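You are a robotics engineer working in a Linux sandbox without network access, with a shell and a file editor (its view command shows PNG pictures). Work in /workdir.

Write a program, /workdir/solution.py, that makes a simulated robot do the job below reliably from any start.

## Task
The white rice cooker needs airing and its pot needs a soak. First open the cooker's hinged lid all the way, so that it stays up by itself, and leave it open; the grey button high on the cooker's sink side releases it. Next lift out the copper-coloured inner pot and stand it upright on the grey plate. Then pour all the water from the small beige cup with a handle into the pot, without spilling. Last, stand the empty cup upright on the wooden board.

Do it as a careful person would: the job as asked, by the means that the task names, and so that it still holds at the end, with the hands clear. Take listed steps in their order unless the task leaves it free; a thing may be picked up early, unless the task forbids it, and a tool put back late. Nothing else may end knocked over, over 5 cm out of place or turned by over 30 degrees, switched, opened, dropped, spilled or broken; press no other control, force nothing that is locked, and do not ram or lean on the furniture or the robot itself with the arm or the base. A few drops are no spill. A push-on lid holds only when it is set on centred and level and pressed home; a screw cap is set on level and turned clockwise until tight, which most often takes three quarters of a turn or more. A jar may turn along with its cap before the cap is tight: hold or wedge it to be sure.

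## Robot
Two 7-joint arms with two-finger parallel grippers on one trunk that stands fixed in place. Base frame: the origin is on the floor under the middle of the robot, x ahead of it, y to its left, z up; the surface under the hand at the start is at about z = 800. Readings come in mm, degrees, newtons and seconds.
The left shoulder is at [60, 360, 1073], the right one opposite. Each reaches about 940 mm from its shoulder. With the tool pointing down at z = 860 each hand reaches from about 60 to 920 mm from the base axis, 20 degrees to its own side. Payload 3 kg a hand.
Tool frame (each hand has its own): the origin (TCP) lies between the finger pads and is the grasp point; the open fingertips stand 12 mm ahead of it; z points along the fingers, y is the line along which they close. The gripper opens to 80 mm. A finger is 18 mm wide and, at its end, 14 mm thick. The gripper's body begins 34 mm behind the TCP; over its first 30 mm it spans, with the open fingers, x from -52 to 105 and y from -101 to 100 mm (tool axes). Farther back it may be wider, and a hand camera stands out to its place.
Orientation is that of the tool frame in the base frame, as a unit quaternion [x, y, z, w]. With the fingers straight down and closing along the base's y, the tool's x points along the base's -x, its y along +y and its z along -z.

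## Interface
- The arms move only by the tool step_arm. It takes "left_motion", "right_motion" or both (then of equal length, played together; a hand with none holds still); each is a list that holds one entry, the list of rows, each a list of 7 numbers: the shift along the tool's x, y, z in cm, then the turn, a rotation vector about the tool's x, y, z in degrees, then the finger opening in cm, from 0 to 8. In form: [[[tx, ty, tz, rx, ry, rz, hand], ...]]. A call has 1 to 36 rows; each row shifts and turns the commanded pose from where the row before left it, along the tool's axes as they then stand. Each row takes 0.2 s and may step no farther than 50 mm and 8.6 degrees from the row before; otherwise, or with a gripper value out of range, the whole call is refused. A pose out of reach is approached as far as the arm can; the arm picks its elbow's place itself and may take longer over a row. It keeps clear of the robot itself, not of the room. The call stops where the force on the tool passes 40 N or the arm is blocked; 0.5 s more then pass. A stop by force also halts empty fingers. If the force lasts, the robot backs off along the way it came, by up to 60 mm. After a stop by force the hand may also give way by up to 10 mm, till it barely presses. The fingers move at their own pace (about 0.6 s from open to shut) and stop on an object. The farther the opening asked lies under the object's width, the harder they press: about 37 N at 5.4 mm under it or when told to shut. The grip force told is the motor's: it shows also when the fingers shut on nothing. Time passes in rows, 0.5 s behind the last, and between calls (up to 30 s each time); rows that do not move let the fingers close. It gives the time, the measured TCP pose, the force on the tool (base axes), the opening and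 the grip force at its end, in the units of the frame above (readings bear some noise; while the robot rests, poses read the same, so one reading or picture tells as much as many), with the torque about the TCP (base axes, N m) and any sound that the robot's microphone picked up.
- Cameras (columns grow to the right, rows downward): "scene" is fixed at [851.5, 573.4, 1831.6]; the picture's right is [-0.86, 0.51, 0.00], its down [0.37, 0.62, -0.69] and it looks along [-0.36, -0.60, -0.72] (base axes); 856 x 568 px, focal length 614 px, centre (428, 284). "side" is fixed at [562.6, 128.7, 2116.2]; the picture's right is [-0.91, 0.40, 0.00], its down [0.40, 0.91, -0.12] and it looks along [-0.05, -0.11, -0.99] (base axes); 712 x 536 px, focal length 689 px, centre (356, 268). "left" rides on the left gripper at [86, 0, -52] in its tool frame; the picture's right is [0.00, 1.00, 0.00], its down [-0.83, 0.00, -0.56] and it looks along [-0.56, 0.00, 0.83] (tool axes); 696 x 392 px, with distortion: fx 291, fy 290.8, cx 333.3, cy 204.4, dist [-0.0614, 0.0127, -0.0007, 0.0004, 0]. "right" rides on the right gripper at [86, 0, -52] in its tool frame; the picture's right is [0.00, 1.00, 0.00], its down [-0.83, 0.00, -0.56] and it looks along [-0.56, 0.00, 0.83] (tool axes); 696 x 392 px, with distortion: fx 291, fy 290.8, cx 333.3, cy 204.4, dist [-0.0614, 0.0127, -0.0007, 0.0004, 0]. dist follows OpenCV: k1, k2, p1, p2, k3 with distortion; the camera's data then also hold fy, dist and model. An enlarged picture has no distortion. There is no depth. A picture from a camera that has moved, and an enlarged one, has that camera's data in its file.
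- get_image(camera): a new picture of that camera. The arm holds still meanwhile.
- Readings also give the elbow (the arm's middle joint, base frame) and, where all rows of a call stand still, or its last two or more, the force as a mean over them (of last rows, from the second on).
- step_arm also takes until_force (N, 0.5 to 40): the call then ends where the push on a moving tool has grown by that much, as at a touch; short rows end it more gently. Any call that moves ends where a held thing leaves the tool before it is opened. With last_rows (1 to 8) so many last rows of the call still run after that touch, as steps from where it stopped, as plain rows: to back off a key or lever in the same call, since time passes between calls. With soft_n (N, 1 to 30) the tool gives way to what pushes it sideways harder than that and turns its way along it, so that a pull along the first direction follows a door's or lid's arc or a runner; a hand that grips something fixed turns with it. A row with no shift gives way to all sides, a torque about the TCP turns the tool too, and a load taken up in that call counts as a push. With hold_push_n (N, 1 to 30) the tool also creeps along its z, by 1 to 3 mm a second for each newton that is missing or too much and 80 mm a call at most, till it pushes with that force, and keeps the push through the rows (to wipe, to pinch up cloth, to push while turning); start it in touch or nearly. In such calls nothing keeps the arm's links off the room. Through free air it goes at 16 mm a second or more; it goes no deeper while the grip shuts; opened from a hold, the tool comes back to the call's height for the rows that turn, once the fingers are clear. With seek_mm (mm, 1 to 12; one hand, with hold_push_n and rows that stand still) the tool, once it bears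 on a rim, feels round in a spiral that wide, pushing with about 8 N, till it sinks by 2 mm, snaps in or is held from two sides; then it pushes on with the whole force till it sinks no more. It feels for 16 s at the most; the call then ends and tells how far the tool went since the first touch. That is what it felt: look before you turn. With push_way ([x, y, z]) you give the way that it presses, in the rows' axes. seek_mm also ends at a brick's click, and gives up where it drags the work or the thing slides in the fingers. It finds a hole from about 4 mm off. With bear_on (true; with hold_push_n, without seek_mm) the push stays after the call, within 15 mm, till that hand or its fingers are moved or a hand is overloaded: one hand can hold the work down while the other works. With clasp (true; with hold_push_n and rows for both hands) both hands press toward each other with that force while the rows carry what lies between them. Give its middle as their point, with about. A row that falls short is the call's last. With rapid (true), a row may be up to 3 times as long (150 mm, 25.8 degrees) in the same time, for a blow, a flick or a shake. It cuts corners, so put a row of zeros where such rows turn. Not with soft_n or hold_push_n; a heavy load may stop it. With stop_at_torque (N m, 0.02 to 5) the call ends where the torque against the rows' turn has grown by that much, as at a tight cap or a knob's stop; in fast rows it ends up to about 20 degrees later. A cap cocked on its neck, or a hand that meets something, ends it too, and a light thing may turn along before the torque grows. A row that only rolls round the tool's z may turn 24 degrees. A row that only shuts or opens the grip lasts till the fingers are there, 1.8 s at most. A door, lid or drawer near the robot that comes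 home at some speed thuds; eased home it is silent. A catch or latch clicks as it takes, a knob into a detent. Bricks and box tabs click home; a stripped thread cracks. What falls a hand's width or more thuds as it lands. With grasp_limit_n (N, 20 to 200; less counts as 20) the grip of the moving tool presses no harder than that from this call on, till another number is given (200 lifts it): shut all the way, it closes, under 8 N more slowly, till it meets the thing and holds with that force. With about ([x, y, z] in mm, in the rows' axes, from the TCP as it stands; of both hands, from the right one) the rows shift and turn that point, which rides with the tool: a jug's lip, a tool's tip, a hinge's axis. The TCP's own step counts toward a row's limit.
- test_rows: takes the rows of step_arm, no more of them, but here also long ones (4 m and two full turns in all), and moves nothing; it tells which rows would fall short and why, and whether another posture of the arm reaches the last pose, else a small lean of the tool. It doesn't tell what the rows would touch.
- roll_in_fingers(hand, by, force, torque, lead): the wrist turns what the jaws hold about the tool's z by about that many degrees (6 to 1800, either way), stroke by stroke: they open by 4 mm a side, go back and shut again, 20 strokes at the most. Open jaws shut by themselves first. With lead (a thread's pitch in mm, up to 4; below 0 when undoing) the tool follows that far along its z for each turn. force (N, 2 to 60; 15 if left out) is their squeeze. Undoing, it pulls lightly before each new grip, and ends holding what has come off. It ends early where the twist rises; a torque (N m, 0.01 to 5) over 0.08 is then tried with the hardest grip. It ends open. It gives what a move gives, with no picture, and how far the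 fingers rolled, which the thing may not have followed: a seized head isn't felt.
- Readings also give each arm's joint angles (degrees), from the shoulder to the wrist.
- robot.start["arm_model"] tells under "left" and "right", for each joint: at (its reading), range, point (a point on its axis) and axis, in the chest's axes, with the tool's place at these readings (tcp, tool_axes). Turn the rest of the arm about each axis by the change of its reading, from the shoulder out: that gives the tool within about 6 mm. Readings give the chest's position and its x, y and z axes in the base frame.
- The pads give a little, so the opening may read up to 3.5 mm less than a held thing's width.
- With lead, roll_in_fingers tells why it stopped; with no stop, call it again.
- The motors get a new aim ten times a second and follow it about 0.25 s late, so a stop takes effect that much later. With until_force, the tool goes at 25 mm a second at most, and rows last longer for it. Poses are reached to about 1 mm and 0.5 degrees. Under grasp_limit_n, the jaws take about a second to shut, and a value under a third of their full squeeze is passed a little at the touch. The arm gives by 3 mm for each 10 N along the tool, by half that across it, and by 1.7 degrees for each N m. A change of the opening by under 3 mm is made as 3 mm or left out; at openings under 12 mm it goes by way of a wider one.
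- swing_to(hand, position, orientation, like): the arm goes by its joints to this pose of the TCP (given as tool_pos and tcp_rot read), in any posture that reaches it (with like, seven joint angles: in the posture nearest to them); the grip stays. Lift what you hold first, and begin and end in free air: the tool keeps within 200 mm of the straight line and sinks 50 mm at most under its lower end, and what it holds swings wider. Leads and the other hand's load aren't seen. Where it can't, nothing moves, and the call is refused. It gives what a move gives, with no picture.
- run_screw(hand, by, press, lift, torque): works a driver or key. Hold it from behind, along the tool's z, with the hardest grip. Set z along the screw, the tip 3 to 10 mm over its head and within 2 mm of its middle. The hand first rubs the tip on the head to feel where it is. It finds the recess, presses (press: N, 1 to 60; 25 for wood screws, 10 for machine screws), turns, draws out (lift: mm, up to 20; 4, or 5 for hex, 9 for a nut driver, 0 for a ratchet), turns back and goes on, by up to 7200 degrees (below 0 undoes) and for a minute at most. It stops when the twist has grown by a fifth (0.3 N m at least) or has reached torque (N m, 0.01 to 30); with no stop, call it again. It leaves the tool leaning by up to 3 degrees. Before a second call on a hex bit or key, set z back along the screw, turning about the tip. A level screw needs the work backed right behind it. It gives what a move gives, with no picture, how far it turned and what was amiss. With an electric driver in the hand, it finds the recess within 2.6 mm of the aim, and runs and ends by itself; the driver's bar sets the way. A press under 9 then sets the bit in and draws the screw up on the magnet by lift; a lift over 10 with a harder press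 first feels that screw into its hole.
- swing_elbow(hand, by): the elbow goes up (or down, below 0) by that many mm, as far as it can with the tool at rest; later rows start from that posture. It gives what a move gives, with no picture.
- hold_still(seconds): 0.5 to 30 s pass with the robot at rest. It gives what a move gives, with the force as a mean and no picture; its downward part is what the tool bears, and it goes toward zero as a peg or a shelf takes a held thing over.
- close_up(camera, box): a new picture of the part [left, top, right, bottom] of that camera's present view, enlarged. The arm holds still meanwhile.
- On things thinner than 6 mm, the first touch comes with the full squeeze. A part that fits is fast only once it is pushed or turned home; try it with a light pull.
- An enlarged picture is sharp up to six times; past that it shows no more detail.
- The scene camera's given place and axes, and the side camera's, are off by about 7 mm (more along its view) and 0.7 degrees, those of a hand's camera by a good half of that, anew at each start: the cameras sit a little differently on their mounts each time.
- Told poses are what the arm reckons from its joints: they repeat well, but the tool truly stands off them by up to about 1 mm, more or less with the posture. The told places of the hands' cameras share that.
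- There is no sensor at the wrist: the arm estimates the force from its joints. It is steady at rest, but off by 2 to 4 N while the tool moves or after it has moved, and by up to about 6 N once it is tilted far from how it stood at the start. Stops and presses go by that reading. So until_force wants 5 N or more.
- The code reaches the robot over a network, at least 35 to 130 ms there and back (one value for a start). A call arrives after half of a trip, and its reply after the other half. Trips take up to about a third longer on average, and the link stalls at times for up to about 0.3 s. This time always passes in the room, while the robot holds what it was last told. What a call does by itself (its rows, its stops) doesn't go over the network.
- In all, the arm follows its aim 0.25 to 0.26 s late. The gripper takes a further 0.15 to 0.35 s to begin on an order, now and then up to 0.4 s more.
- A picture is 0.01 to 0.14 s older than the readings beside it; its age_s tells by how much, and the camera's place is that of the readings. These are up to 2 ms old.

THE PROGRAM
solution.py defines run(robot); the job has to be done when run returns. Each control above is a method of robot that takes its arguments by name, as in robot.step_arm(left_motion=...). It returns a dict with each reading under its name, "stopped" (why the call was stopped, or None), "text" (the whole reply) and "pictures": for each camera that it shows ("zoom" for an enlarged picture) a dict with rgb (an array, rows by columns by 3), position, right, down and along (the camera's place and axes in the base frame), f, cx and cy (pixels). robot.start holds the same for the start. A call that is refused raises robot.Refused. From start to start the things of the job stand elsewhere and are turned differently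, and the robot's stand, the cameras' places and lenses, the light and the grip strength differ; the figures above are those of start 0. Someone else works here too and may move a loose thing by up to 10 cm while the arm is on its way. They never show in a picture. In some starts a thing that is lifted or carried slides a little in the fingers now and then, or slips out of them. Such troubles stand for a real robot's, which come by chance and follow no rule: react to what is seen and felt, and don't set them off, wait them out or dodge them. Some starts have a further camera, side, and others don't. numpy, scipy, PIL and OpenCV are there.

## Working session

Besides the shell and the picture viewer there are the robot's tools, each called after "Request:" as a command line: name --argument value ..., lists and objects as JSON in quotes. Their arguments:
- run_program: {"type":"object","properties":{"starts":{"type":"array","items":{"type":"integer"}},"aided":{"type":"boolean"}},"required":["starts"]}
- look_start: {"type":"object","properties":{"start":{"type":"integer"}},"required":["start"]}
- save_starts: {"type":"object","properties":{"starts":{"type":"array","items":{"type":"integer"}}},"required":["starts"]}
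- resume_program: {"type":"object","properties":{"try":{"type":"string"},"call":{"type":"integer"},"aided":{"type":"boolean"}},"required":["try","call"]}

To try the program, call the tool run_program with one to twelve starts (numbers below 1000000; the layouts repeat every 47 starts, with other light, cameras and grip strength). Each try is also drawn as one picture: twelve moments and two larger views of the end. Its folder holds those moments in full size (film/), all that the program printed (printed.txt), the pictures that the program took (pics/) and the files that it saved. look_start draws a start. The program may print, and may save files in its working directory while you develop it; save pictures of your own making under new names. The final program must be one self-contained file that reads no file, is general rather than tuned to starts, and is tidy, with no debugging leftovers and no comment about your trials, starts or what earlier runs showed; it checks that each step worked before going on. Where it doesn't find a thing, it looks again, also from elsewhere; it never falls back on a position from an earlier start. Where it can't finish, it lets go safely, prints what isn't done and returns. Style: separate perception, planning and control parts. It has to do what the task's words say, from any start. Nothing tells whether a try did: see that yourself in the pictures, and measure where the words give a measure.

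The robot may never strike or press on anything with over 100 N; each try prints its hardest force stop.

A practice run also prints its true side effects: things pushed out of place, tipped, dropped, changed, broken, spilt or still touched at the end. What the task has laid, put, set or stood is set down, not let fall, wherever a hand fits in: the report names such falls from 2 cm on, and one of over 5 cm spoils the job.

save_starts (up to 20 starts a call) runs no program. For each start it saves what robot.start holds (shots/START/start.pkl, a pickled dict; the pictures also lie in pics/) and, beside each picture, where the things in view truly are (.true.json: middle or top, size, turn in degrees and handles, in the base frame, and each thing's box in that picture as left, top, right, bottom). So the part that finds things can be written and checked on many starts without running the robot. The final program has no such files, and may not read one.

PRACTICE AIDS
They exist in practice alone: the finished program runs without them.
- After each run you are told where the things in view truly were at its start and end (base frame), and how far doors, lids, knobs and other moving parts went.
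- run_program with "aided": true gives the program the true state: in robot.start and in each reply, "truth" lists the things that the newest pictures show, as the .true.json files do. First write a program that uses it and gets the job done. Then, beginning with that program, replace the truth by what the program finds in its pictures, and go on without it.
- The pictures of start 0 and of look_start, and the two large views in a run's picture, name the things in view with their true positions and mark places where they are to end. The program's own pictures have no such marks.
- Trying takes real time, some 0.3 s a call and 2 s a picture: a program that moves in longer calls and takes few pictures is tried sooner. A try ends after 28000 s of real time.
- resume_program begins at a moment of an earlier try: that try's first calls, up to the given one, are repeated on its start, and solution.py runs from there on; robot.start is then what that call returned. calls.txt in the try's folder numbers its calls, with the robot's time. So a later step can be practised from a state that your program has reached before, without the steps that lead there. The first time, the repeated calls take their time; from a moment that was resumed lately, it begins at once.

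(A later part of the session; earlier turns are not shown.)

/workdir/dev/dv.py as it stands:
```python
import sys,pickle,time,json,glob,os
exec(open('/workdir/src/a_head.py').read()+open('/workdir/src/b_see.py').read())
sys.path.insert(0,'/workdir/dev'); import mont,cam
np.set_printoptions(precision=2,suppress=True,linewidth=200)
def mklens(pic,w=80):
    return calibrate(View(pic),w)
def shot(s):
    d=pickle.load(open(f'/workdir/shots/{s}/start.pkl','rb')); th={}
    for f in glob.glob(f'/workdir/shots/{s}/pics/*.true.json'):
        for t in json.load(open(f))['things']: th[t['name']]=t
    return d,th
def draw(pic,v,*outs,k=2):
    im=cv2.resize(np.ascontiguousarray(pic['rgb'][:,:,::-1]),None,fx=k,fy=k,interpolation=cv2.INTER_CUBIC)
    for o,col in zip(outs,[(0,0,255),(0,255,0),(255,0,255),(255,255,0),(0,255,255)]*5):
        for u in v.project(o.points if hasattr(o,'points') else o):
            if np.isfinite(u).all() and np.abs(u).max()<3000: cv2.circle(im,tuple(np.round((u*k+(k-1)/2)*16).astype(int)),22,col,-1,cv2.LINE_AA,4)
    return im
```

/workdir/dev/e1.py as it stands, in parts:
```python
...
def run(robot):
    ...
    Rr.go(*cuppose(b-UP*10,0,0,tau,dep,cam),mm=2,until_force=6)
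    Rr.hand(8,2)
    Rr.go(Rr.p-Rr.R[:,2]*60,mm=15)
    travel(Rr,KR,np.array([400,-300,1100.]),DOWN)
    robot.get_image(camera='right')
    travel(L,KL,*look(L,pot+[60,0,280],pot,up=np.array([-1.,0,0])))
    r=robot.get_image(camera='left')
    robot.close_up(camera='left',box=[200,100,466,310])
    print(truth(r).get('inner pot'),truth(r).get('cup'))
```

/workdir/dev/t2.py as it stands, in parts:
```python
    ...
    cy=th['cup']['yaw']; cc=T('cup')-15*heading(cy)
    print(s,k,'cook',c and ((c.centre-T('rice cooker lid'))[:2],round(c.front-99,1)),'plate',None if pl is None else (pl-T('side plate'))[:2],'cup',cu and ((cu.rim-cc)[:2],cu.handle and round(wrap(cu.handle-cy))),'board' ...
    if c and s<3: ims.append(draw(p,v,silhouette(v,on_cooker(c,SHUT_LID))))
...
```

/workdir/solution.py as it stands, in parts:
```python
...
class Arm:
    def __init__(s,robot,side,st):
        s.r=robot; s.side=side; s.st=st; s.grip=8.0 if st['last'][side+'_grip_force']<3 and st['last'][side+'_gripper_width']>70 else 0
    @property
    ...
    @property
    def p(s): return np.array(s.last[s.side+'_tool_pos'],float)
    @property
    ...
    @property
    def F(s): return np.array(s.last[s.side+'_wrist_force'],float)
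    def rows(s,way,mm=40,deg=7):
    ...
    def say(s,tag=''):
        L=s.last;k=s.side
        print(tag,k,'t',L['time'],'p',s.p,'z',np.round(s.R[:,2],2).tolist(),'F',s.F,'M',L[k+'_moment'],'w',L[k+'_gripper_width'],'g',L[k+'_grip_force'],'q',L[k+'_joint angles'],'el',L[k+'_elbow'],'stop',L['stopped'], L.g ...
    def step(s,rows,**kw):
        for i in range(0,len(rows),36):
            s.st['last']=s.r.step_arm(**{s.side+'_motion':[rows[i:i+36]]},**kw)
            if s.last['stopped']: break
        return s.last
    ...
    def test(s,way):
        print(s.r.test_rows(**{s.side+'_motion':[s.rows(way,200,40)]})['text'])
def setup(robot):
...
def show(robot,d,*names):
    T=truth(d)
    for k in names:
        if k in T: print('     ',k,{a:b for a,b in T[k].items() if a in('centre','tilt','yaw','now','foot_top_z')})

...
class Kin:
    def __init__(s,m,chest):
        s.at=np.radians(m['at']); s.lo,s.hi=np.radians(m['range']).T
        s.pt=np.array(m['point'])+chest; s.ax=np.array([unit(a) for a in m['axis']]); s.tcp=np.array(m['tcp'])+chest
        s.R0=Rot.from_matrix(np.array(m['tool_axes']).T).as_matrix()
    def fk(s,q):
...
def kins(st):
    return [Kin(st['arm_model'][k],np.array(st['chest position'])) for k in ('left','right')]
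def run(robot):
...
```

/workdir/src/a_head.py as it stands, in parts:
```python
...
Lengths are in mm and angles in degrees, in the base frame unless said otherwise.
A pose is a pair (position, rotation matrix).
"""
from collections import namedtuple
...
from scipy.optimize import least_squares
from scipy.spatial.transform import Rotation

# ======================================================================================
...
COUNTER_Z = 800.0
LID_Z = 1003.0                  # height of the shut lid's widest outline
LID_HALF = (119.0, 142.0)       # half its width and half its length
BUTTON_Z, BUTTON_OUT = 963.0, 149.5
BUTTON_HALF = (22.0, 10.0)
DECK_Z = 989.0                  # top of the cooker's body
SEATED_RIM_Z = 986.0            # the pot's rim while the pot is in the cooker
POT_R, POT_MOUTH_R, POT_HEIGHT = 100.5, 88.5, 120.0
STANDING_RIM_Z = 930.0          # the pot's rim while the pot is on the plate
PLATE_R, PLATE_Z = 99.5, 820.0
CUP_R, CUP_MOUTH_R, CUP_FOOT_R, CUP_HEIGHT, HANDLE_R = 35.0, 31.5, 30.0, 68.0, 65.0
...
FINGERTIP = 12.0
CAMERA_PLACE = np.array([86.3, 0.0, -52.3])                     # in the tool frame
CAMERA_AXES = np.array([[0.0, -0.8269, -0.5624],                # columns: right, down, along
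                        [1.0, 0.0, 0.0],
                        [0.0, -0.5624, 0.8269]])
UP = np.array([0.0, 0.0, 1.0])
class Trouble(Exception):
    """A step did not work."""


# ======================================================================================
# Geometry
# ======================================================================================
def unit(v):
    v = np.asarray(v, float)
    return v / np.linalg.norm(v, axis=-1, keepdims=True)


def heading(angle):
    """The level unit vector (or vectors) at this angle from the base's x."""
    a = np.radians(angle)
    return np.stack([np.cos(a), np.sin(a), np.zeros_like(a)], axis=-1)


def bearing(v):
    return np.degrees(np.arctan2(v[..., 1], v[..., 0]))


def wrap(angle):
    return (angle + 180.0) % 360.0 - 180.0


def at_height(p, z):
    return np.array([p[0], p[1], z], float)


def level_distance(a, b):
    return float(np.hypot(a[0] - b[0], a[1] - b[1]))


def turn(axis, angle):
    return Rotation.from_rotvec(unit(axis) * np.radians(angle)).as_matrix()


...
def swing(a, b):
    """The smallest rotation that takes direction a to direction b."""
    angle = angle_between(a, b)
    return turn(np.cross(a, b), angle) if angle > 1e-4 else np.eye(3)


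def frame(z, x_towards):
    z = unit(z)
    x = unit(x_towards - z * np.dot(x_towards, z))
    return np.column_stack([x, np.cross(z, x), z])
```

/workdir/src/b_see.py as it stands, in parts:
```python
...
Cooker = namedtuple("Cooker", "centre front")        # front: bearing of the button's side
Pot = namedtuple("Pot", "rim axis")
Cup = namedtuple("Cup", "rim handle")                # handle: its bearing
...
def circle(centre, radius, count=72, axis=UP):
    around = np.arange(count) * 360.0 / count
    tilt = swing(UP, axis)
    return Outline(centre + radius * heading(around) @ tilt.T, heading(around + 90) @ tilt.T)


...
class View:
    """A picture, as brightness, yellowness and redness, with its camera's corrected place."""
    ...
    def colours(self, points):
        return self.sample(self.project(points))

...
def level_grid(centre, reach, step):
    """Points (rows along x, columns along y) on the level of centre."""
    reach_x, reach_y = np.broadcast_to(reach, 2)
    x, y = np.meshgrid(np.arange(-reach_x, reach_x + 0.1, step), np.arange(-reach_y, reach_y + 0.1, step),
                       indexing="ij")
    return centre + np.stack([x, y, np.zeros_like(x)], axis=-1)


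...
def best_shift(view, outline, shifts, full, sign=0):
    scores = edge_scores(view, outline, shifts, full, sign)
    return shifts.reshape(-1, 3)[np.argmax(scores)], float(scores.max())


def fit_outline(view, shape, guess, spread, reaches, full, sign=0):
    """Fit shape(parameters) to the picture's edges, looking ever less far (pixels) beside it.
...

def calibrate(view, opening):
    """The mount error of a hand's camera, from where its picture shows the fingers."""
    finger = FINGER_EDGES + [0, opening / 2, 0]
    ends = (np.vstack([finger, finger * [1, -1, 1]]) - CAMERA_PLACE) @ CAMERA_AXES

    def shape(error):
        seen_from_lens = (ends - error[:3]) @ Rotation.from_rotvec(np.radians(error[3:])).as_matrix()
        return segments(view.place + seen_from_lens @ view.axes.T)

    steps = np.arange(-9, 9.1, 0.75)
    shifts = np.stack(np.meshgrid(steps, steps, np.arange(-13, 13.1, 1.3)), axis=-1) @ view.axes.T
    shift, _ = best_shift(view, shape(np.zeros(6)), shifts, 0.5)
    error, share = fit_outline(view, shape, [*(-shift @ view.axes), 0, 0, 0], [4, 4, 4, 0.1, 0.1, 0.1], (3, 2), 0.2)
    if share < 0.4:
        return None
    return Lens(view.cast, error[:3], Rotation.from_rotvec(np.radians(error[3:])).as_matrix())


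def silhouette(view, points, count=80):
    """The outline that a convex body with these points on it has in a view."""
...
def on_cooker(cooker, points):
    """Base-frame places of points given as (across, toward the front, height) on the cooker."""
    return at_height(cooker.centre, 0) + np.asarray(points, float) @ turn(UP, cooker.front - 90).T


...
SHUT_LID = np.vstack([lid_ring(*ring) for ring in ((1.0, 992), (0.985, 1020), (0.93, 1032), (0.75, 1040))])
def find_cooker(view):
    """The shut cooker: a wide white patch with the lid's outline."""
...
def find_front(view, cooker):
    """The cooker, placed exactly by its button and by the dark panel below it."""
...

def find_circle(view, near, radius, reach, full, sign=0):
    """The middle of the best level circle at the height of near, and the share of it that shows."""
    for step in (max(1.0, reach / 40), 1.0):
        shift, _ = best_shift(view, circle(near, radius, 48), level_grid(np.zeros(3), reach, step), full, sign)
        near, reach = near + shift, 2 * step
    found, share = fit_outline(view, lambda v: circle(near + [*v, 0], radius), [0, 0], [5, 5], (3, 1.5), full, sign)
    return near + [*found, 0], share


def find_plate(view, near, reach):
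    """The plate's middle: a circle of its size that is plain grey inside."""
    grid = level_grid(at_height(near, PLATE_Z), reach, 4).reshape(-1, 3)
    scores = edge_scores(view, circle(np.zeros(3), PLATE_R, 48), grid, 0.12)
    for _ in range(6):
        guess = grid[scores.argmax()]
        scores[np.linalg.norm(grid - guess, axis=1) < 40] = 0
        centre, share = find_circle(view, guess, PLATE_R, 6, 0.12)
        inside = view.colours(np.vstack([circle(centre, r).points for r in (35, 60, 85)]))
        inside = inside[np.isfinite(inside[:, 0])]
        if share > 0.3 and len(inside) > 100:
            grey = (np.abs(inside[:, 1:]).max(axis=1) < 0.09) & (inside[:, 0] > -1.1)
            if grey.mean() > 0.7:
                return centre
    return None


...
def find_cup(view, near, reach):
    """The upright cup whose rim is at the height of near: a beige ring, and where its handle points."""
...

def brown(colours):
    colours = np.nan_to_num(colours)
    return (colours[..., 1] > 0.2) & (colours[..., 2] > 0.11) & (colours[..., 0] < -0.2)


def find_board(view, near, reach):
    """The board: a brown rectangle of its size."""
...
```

View /workdir/out/m.png

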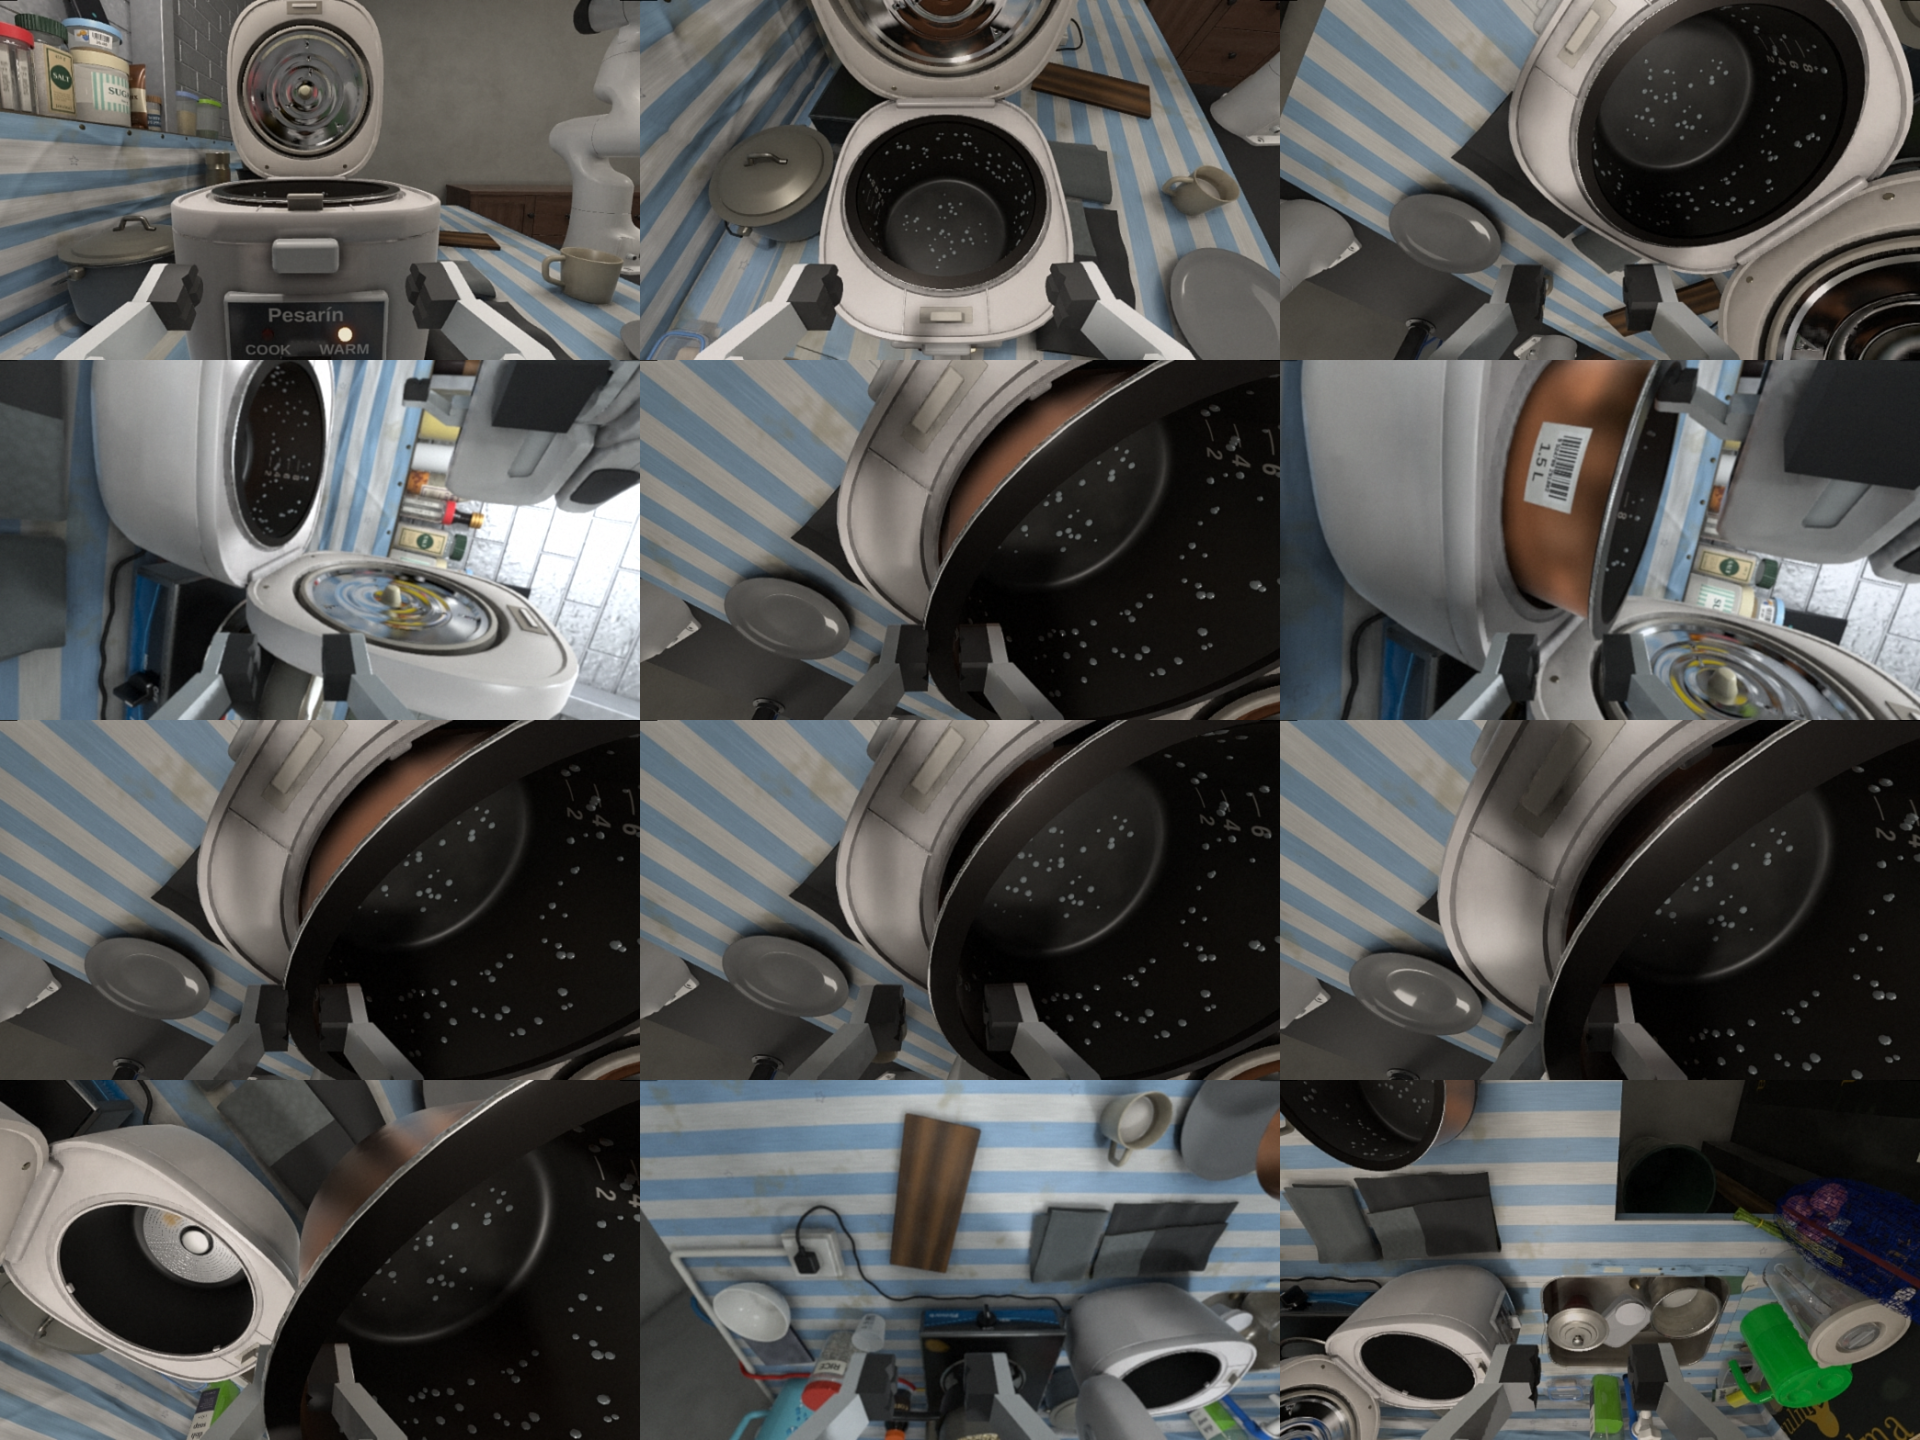

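```bash
cd /workdir; python3 - <<'EOF'
s=open('src/b_see.py').read()
a=s.index("def find_circle(")
s=s[:a]+'''def find_lid_angle(view, cooker):
    """How far the lid stands open."""
    hinge, axis = on_cooker(cooker, HINGE), heading(cooker.front - 90)
    lid = on_cooker(cooker, SHUT_LID) - hinge
    angles = np.arange(0.0, 93.0, 1.0)
    play = level_grid(np.zeros(3), 3, 1.5)
    scores = [best_shift(view, silhouette(view, hinge + lid @ turn(axis, angle - 1.5).T), play, 0.15)[1]
              for angle in angles]
    return float(angles[np.argmax(scores)]) if max(scores) > 0.35 else None


'''+s[a:]
a=s.index("def find_plate(")
s=s[:a]+'''def fit_pot(view, pot, spread):
    """The pot's rim and axis, refined from a close guess; None unless a dark mouth shows there."""
    def pose(v):
        return Pot(pot.rim + v[:3], unit(pot.axis + np.radians([*v[3:], 0])))

    found, share = fit_outline(view, lambda v: circle(pose(v).rim, POT_R, 96, pose(v).axis), np.zeros(5),
                               spread, (5, 3, 1.5), 0.3, 1)
    pot = pose(found)
    mouth = view.colours(np.vstack([circle(pot.rim, r, 36, pot.axis).points for r in (75, 92)]))[:, 0]
    mouth = mouth[np.isfinite(mouth)]
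    return pot if share > 0.25 and len(mouth) > 20 and np.median(mouth) < -0.8 else None


def find_resting_pot(view, near, reach):
    """The pot that stands about level with its rim about at the height of near."""
    rim, _ = find_circle(view, near, POT_R, reach, 0.6, 1)
    return fit_pot(view, Pot(rim, UP), [5, 5, 1, 1, 1])


def find_held_pot(view, pot, held_at):
    """The pot that hangs from one point of its rim, and may have swung or slid there."""
    slides = np.arange(-12, 6.1, 1.5)[:, None] * UP
    options = []
    for lean in level_grid(np.zeros(3), 12, 1.5).reshape(-1, 3):
        axis = unit(pot.axis + np.radians(lean))
        rim = held_at + swing(pot.axis, axis) @ (pot.rim - held_at)
        slide, score = best_shift(view, circle(rim, POT_R, 48, axis), slides, 0.6, 1)
        options.append((score, Pot(rim + slide, axis)))
    return fit_pot(view, max(options, key=lambda option: option[0])[1], [3, 3, 3, 3, 3])


'''+s[a:]
a=s.index("def brown(")
s=s[:a]+'''def holds_water(view, cup):
    """Whether a cup, seen from above, has a pale surface in it where its beige floor would show."""
    middle = view.colours(level_grid(cup.rim - 50 * UP, 10, 2)).reshape(-1, 3)
    rim = view.colours(circle(cup.rim, CUP_R - 2).points)
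    return np.nanmedian(middle[:, 1]) < 0.6 * np.nanmedian(rim[:, 1])


'''+s[a:]
open('src/b_see.py','w').write(s)
s=open('src/a_head.py').read()
s=s.replace('''LID_Z = 1003.0                  # height of the shut lid's widest outline
LID_HALF = (119.0, 142.0)       # half its width and half its length
BUTTON_Z, BUTTON_OUT = 963.0, 149.5
BUTTON_HALF = (22.0, 10.0)
''','''LID_HALF = (119.0, 142.0)       # half the lid's width and half its length
HINGE = (0.0, -128.0, 991.0)    # across the cooker, toward its front, height
LID_OPEN = 86.0
BUTTON_Z, BUTTON_OUT, BUTTON_TRAVEL = 963.0, 149.5, 5.0
''')
s=s.replace('''    """A step did not work."""
''','''    """A step did not work."""


class Slipped(Trouble):
    """What a hand held has left it."""
''')
s=s.replace('''def unit(v):''','''Pose = namedtuple("Pose", "p R")


def unit(v):''')
s=s.replace("A pose is a pair (position, rotation matrix).\n","")
s=s.replace("from scipy.spatial.transform import Rotation\n","from scipy.spatial.transform import Rotation, Slerp\n")
s+='''def shifted(pose, by):
    return Pose(pose.p + by, pose.R)


def turned(pose, pivot, rotation):
    return Pose(pivot + rotation @ (pose.p - pivot), rotation @ pose.R)


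def pose_gap(a, b):
    """Distance and angle between two poses."""
    return np.linalg.norm(a.p - b.p), np.degrees(Rotation.from_matrix(a.R.T @ b.R).magnitude())


'''
open('src/a_head.py','w').write(s)
EOF
cat > src/c_plan.py <<'EOF'
# ======================================================================================
# Planning
# ======================================================================================
class ArmModel:
    """One arm's kinematics, for many postures at once. Joint angles are in radians."""

    def __init__(self, start, side):
        model = start["arm_model"][side]
        chest, axes = np.array(start["chest position"]), np.array(start["chest axes"])
        self.zero = np.radians(model["at"])
        self.low, self.high = np.radians(model["range"]).T
        self.points = chest + np.array(model["point"]) @ axes
        self.axes = unit(np.array(model["axis"]) @ axes)
        tool_axes = np.array(model["tool_axes"]) @ axes
        self.tool = Pose(chest + np.array(model["tcp"]) @ axes, frame(tool_axes[2], tool_axes[0]))
        self.shoulder = self.points[0]

    def forward(self, q):
        """Tool poses, and each joint's point and axis."""
        R, t = np.eye(3)[None].repeat(len(q), axis=0), np.zeros((len(q), 3))
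        points, axes = [], []
        for point, axis, angle in zip(self.points, self.axes, (q - self.zero).T):
            points.append(R @ point + t)
            axes.append(R @ axis)
            cross = np.cross(np.eye(3), axis)
            angle = angle[:, None, None]
            R = R @ (np.eye(3) + np.sin(angle) * cross + (1 - np.cos(angle)) * (cross @ cross))
            t = points[-1] - R @ point
        return Pose(R @ self.tool.p + t, R @ self.tool.R), np.stack(points, axis=1), np.stack(axes, axis=1)

    def solve(self, q, goal, rounds):
        """Postures near q that reach the goals, and how far they miss."""
        for _ in range(rounds + 1):
            tool, points, axes = self.forward(q)
            error = np.hstack([(goal.p - tool.p) / 300,
                               Rotation.from_matrix(goal.R @ tool.R.transpose(0, 2, 1)).as_rotvec()])
            rates = np.concatenate([np.cross(axes, tool.p[:, None] - points) / 300, axes], axis=2)
            inverse = rates @ np.linalg.inv(rates.transpose(0, 2, 1) @ rates + 1e-3 * np.eye(6))
            relax = -0.03 * (2 * (q - self.low) / (self.high - self.low) - 1) ** 9
            error_left = error - np.einsum("nj,njk->nk", relax, rates)
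            step = relax + np.einsum("njk,nk->nj", inverse, error_left)
            q = np.clip(q + step / np.maximum(1, np.abs(step).max(axis=1, keepdims=True) / 0.3), self.low, self.high)
        return q, np.linalg.norm(error, axis=1)

    def natural(self, goal):
        """Elbow-up postures that reach the goals, and how far they miss."""
        q = np.tile(np.radians([0.0, 0, 0, 100, 0, 80, -45]), (len(goal.p), 1))
        q[:, 0] = np.radians(bearing(goal.p - 200 * goal.R[..., 2] - self.shoulder)) * np.sign(self.axes[0, 2])
        tool, _, axes = self.forward(q)
        rest = Rotation.from_matrix(goal.R @ tool.R.transpose(0, 2, 1)).as_rotvec()
        q[:, 6] += (rest * axes[:, 6]).sum(axis=1)
        return self.solve(np.clip(q, self.low, self.high), goal, 25)

    def strain(self, q, miss):
        """The cost of postures: near joint limits, stretched, twisted or short of the goal."""
        room = np.degrees(np.minimum(q - self.low, self.high - q))
        near_limit = np.maximum(0, 1 - room / [35, 25, 35, 20, 35, 25, 30]) ** 2
        stretched = np.maximum(0, 1 - (np.degrees(q[:, 3]) - 27) / 30) ** 2
        twisted = 0.1 * q[:, 2] ** 2 + 0.04 * q[:, 4] ** 2
        return near_limit.sum(axis=1) + stretched + twisted + np.minimum(300 * np.maximum(0, miss - 0.004), 30)


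def box_points(x, y, z):
    return np.stack(np.meshgrid(x, y, z), axis=-1).reshape(-1, 3)


FINGER_POINTS = box_points([-9, 9], [-54, 0, 54], [FINGERTIP, -15])
PALM_POINTS = np.vstack([box_points([-30, 30], [-101, -50, 0, 50, 101], [-34, -95]),
                         box_points([-52], [-20, 20], [-34, -70]),
                         box_points([65, 110], [-22, 22], [-35, -85]),
                         box_points([-45, 45], [-45, 45], [-140])])
HAND_POINTS = np.vstack([FINGER_POINTS, PALM_POINTS])
LINK_R = 85.0


class Room:
    """What an arm has to keep off: upright cylinders, the clutter at the counter's back, the other arm."""

    def __init__(self, cylinders, clutter, other_arm):
        self.cylinders = np.array(cylinders, float).reshape(-1, 4)       # x, y, radius, top
        self.clutter, self.other_arm = clutter, other_arm

    def clearance(self, points):
        x, y, z = np.moveaxis(points, -1, 0)
        gap = z - COUNTER_Z
        for cx, cy, radius, top in self.cylinders:
            gap = np.minimum(gap, np.maximum(np.hypot(x - cx, y - cy) - radius, z - top))
        front, side, top = self.clutter
        gap = np.minimum(gap, np.maximum(np.maximum(front - x, y - side), z - top))
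        for ball in self.other_arm:
            gap = np.minimum(gap, np.linalg.norm(points - ball[:3], axis=-1) - ball[3])
        return gap


def arm_balls(model, q):
    """Balls (x, y, z, radius) that cover an arm."""
    tool, points, _ = model.forward(q[None])
    shoulder, elbow, wrist, flange = points[0, [0, 3, 4, 6]]
    links = [shoulder - 170 * UP, shoulder, (shoulder + elbow) / 2, elbow, (elbow + wrist) / 2, wrist, flange]
    palm = tool.p[0] + np.array([[0, -65, -62], [0, 0, -62], [0, 65, -62], [80, 0, -60], [0, 0, -25]]) @ tool.R[0].T
    return [(*p, LINK_R) for p in links] + [(*p, 45) for p in palm]


def cooker_cylinders(cooker, lid_open):
    body = [(*on_cooker(cooker, [0, n, 0])[:2], 125, DECK_Z if lid_open else 1042) for n in (-25, 25)]
    lid = [(*on_cooker(cooker, [u, -152, 0])[:2], 36, 1262) for u in (-85, -30, 30, 85)]
    return body + lid


def stacked(poses):
    return Pose(np.array([pose.p for pose in poses]), np.array([pose.R for pose in poses]))


class Planner:
    """Ranks poses and paths for one arm, from where that arm now is."""

    def __init__(self, model, joints, pose, room):
        self.model, self.joints, self.pose, self.room = model, joints, pose, room

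    def _cost(self, q, miss, goal, body, margin):
        _, joints, _ = self.model.forward(q)
        hand = self.room.clearance(goal.p[:, None] + body @ goal.R.transpose(0, 2, 1)).min(axis=1)
        links = np.stack([joints[:, 3], (joints[:, 3] + joints[:, 4]) / 2, joints[:, 4]], axis=1)
        gap = np.minimum(hand, self.room.clearance(links).min(axis=1) - LINK_R)
        return self.model.strain(q, miss) + 4 * np.clip(1 - gap / margin, 0, 3) ** 2

    def pose_costs(self, poses, body=HAND_POINTS, margin=50):
        goal = stacked(poses)
        return self._cost(*self.model.natural(goal), goal, body, margin)

    def path_costs(self, paths, body=HAND_POINTS, margin=50):
        """Costs of equally long paths that begin at the present pose."""
        q = np.tile(self.joints, (len(paths), 1))
        costs, effort = [], 0
        for stage in zip(*paths):
            goal, before = stacked(stage), q
            q, miss = self.model.solve(q, goal, 3)
            costs.append(self._cost(q, miss, goal, body, margin))
            effort += np.linalg.norm(q - before, axis=1)
        return np.max(costs, axis=0) + np.mean(costs, axis=0) + 0.5 * costs[-1] + 0.06 * effort

    def routes(self, goal):
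        """Paths for the empty hand to a pose, the best first."""
        start = self.pose
        tilt = swing(start.R[:, 2], goal.R[:, 2])
        rest = (tilt @ start.R).T @ goal.R
        roll = np.degrees(np.arctan2(rest[1, 0], rest[0, 0]))
        lean = Rotation.from_matrix(tilt).as_rotvec()
        paths = []
        for height, back in ((0, 0), (1100, 0), (1220, 0), (1340, 0), (1220, 120), (1340, 160)):
            a, b = (at_height(p, max(p[2], height)) for p in (start.p, goal.p))
            for twist in (roll, roll - np.copysign(360, roll)):
                across = [Pose(a + t * (b - a) - back * np.sin(np.pi * t) * heading(0),
                               Rotation.from_rotvec(t * lean).as_matrix() @ start.R @ turn(UP, t * twist))
                          for t in np.linspace(0, 1, 19)]
                paths.append([Pose((start.p + a) / 2, start.R), *across, Pose((b + goal.p) / 2, goal.R), goal])
        return ranked(paths, self.path_costs(paths))

    def looks(self, target, distance, bearings, elevations):
        """Poses from which the camera looks at the target, the best first."""
        poses, extra = [], []
        for rank, elevation in enumerate(elevations):
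            for side in bearings:
                way = np.cos(np.radians(elevation)) * heading(side) + np.sin(np.radians(elevation)) * UP
                for roll in range(0, 360, 30):
                    poses.append(camera_pose(target + distance * way, -way, side, roll))
                    gap, angle = pose_gap(self.pose, poses[-1])
                    extra.append(0.15 * rank + gap / 3000 + angle / 600)
        return ranked(poses, self.pose_costs(poses) + extra)

    def carries(self, anchor, stations, yaw):
        """Paths that take a held thing's anchor through the stations and turn it about the upright."""
        corners = np.array([anchor, *stations])
        run = np.concatenate([[0], np.cumsum(np.linalg.norm(np.diff(corners, axis=0), axis=1) + 1e-6)])
        along = np.sort(np.concatenate([run[1:], np.linspace(0, run[-1], 17)[1:-1]]))
        places = np.column_stack([np.interp(along, run, corners[:, k]) for k in range(3)])
        return [[shifted(turned(self.pose, anchor, turn(UP, angle * s / run[-1])), place - anchor)
                 for s, place in zip(along, places)]
                for angle in (wrap(yaw), wrap(yaw) - np.copysign(360, wrap(yaw)))]


def ranked(options, costs):
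    return [options[k] for k in np.argsort(costs)]


def camera_pose(place, along, top, roll=0):
    """The tool pose that puts the camera at place; unrolled, its picture's top is toward that bearing."""
    down = frame(along, -heading(top))[:, 0]
    axes = np.column_stack([np.cross(down, along), down, along]) @ turn(UP, roll + 1e-9)
    R = axes @ CAMERA_AXES.T
    R = frame(R[:, 2], R[:, 0])
    return Pose(place - R @ CAMERA_PLACE, R)


def survey_pose(side):
    """High over its side of the counter, with the camera straight down."""
    return camera_pose(np.array([410.0, 260.0 if side == "left" else -260.0, 1400.0]), -UP, 180)


def pitched(toward, pitch):
    return np.cos(np.radians(pitch)) * heading(toward) - np.sin(np.radians(pitch)) * UP


def front_view_pose(cooker):
    return Pose(on_cooker(cooker, [0, 300, 1050]), frame(pitched(cooker.front + 180, 20), UP))


def button_pose(cooker, gap):
    """The shut fingertips at this distance before the button."""
    R = frame(pitched(cooker.front + 180, 10), UP)
    return Pose(on_cooker(cooker, [0, BUTTON_OUT + gap, BUTTON_Z]) - FINGERTIP * R[:, 2], R)


def rim_pose(pot, side, radius, height):
    """The fingers astride the pot's rim at that bearing from its middle, along the pot's axis."""
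    tilt = swing(UP, pot.axis)
    return Pose(pot.rim + tilt @ (radius * heading(side) + height * UP), tilt @ frame(-UP, heading(side - 90)))


def flange_pose(pot, side, radius, height):
    """The fingers above and below the pot's flange, coming from that bearing."""
    place = pot.rim + swing(UP, pot.axis) @ (radius * heading(side)) + height * UP
    return Pose(place, frame(pitched(side + 180, 25), heading(side - 90)))


def held_points(pose, outlines):
    """The hand and what it holds, as points in the tool frame."""
    return np.vstack([HAND_POINTS] + [(outline.points - pose.p) @ pose.R for outline in outlines])


def pot_points(pose, pot):
    return held_points(pose, [circle(pot.rim - depth * pot.axis, radius, 12, pot.axis)
                              for depth, radius in ((0, POT_R), (POT_HEIGHT, 85))])


def plan_pot_carry(planner, pot, cooker, plate, height):
    """Paths that take the lifted pot off the cooker and hold its rim at that height over the plate."""
    clear = on_cooker(cooker, [-255, 25, pot.rim[2]])
    stations = [clear, at_height(clear + 0.4 * (plate - clear), height), at_height(plate, height)]
    if level_distance(pot.rim, cooker.centre) > 200:
        stations = [at_height(pot.rim, height), (pot.rim + plate) / 2 * [1, 1, 0] + height * UP, stations[-1]]
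    paths = [path + [shifted(path[-1], (STANDING_RIM_Z + 40 - height) * UP)]
             for yaw in range(0, 360, 15) for path in planner.carries(pot.rim, stations, yaw)]
    hides = [0.3 * max(0, np.cos(np.radians(bearing(path[-1].p - plate) + 100))) for path in paths]
    costs = planner.path_costs(paths, pot_points(planner.pose, pot), 25) + hides
    return [path[:-1] for path in ranked(paths, costs)]


CUP_LEAN, CUP_GRIP_DEPTH = 30.0, 15.0


def cup_pose(rim, yaw):
    """The fingers on both sides of an upright cup, leaning toward that bearing, the camera behind."""
    R = frame(pitched(yaw, 90 - CUP_LEAN), -heading(yaw))
    return Pose(rim - CUP_GRIP_DEPTH * UP - 4 * R[:, 2], R)


def cup_in_hand(pose):
    """Where a cup's rim is in a hand that took it by cup_pose, and that hand's yaw."""
    grip = cup_pose(np.zeros(3), 0)
    return pose.p - pose.R @ grip.R.T @ grip.p, float(bearing(pose.R[:, 1]) - 90)


def plan_cup_grasps(planner, cup, hover):
    """Yaws at which the hand can take the cup without meeting its handle, the best first."""
    off_handle = [sign * angle for sign in (1, -1) for angle in (0, 12, 24, 36, 48, 132, 144, 156, 168, 180)]
    yaws = [cup.handle + angle for angle in off_handle]
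    extra = [0.25 * (abs(angle) < 30) + 0.1 * (40 < abs(angle) < 140) for angle in off_handle]
    low, high = (planner.pose_costs([cup_pose(cup.rim + lift * UP, yaw) for yaw in yaws], margin=20)
                 for lift in (0, hover))
    return ranked(yaws, low + high + extra)


def tipping(mouth, yaw, toward, tilts):
    """Poses that tip the held cup toward a bearing, low over this point of the pot's mouth."""
    upright = cup_pose(-CUP_R * heading(toward), yaw)          # its lip lies on the origin
    poses = []
    for tilt in tilts:
        pose = turned(upright, np.zeros(3), turn(heading(toward + 90), tilt))
        lowest = (pose.p + PALM_POINTS @ pose.R.T)[:, 2].min()
        poses.append(shifted(pose, mouth + 15 * heading(toward) + max(25, 22 - lowest) * UP))
    return poses


POUR_TILTS = np.arange(0.0, 111.0, 10.0)
Pour = namedtuple("Pour", "carry tipping yaw toward offset")


def plan_pours(planner, pot, height):
    """Ways to bring the held cup over the pot and tip it out, the best first."""
    rim, held_yaw = cup_in_hand(planner.pose)
    nearer = heading(bearing(planner.model.shoulder - pot.rim))
    pours, extra = [], []
    for yaw in range(0, 360, 20):
        for aside, offset in ((0, 0), (40, 0), (-40, 0), (40, 25), (-40, 25)):
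            poses = tipping(pot.rim + offset * nearer, yaw, yaw + aside, POUR_TILTS)
            above = at_height(cup_in_hand(poses[0])[0], height)
            for carry in planner.carries(rim, [at_height(rim, height), above], yaw - held_yaw):
                pours.append(Pour(carry, poses, yaw, yaw + aside, offset * nearer))
                extra.append(0.4 * bool(aside) + 0.6 * bool(offset))
    return ranked(pours, planner.path_costs([pour.carry + pour.tipping for pour in pours], PALM_POINTS, 20) + extra)


def plan_cup_carry(planner, spot, height):
    """Paths that bring the held cup upright over the spot where it is to stand, the best first."""
    rim, _ = cup_in_hand(planner.pose)
    paths = [path + [shifted(path[-1], (spot[2] + CUP_HEIGHT - height) * UP)]
             for yaw in range(0, 360, 15)
             for path in planner.carries(rim, [at_height(rim, height), at_height(spot, height)], yaw)]
    return [path[:-1] for path in ranked(paths, planner.path_costs(paths, margin=30))]


EOF
cat > src/d_ctl.py <<'EOF'
# ======================================================================================
# Control
# ======================================================================================
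Pace = namedtuple("Pace", "mm degrees eased")        # mean step of a row
FREE, NEAR = Pace(42, 7.5, False), Pace(16, 4, False)
LOADED, GENTLE = Pace(15, 4.5, True), Pace(5, 2.5, True)
FEELING, CREEPING = Pace(5, 2, False), Pace(1.5, 1, False)
MAX_ROWS = 36


def rows_between(poses, opening):
    rows = []
    for a, b in zip(poses, poses[1:]):
        spin = np.degrees(Rotation.from_matrix(a.R.T @ b.R).as_rotvec())
        rows.append([float(v) for v in (*(a.R.T @ (b.p - a.p) / 10), *spin, opening / 10)])
    return rows


def paced(poses, pace):
    """A path as runs of poses, one run for a call and one step of it for a row."""
    steps = [max(gap / pace.mm, angle / pace.degrees, 1e-3) for gap, angle in map(pose_gap, poses, poses[1:])]
    run = np.concatenate([[0], np.cumsum(steps)])
    places, rotations = stacked(poses)
    blend = Slerp(run, Rotation.from_matrix(rotations))
    calls = int(np.ceil(run[-1] / MAX_ROWS))
    t = np.linspace(0, 1, max(int(np.ceil(run[-1] / calls)), 4 if pace.eased else 1) + 1)
    if pace.eased:
        t = (1 - np.cos(np.pi * t)) / 2
    for call in range(calls):
        at = np.minimum((call + t) / calls, 1) * run[-1]
        yield list(map(Pose, np.column_stack([np.interp(at, run, axis) for axis in places.T]), blend(at).as_matrix()))


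class Arm:
    """One arm with its gripper and camera."""

    def __init__(self, robot, side, readings):
        self.robot, self.side, self.readings = robot, side, readings
        self.model = ArmModel(robot.start, side)
        self.opening = self.width
        self.held = None
        self.lens = None

    @property
    def pose(self):
        return Pose(np.array(self.readings[self.side + "_tool_pos"], float),
                    Rotation.from_quat(self.readings[self.side + "_tcp_rot"]).as_matrix())

    @property
    def joints(self):
        return np.radians(self.readings[self.side + "_joint angles"])

    @property
    def width(self):
        return self.readings[self.side + "_gripper_width"]

    def _step(self, rows, **options):
        self.readings.update(self.robot.step_arm(**{self.side + "_motion": [rows]}, **options))
        stopped = self.readings["stopped"]
        if self.held and ("left the tool" in (stopped or "") or self.width < self.held.least_width):
            name, self.held = self.held.name, None
            raise Slipped(f"the {name} slipped out of the {self.side} hand")
        return stopped

    def _play(self, poses, pace, **options):
        for run in paced([self.pose, *poses], pace):
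            stopped = self._step(rows_between(run, self.opening), **options)
            if stopped:
                return stopped
        return None

    def reaches(self, poses):
        rows = rows_between([self.pose, *poses], self.opening)
        return "every row is in reach" in self.robot.test_rows(**{self.side + "_motion": [rows]})["text"]

    def first_reachable(self, options, path=lambda option: option):
        for option in options[:8]:
            if self.reaches(path(option)):
                return option
        raise Trouble(f"the {self.side} arm has no way to where it is needed")

    def follow(self, poses, pace):
        stopped = self._play(poses, pace)
        gap, angle = pose_gap(self.pose, poses[-1])
        if stopped or gap > 12 or angle > 5:
            raise Trouble(f"the {self.side} hand did not get where it was sent ({stopped or 'out of reach'})")

    def move(self, pose, pace=NEAR):
        self.follow([pose], pace)

    def shift(self, by, pace=NEAR):
        self.move(shifted(self.pose, by), pace)

    def feel(self, pose, pace=CREEPING, force=6):
        """Go toward a pose; tell whether a touch ended the move."""
        return bool(self._play([pose], pace, until_force=force))

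    def set_fingers(self, opening):
        self.held, self.opening = None, opening
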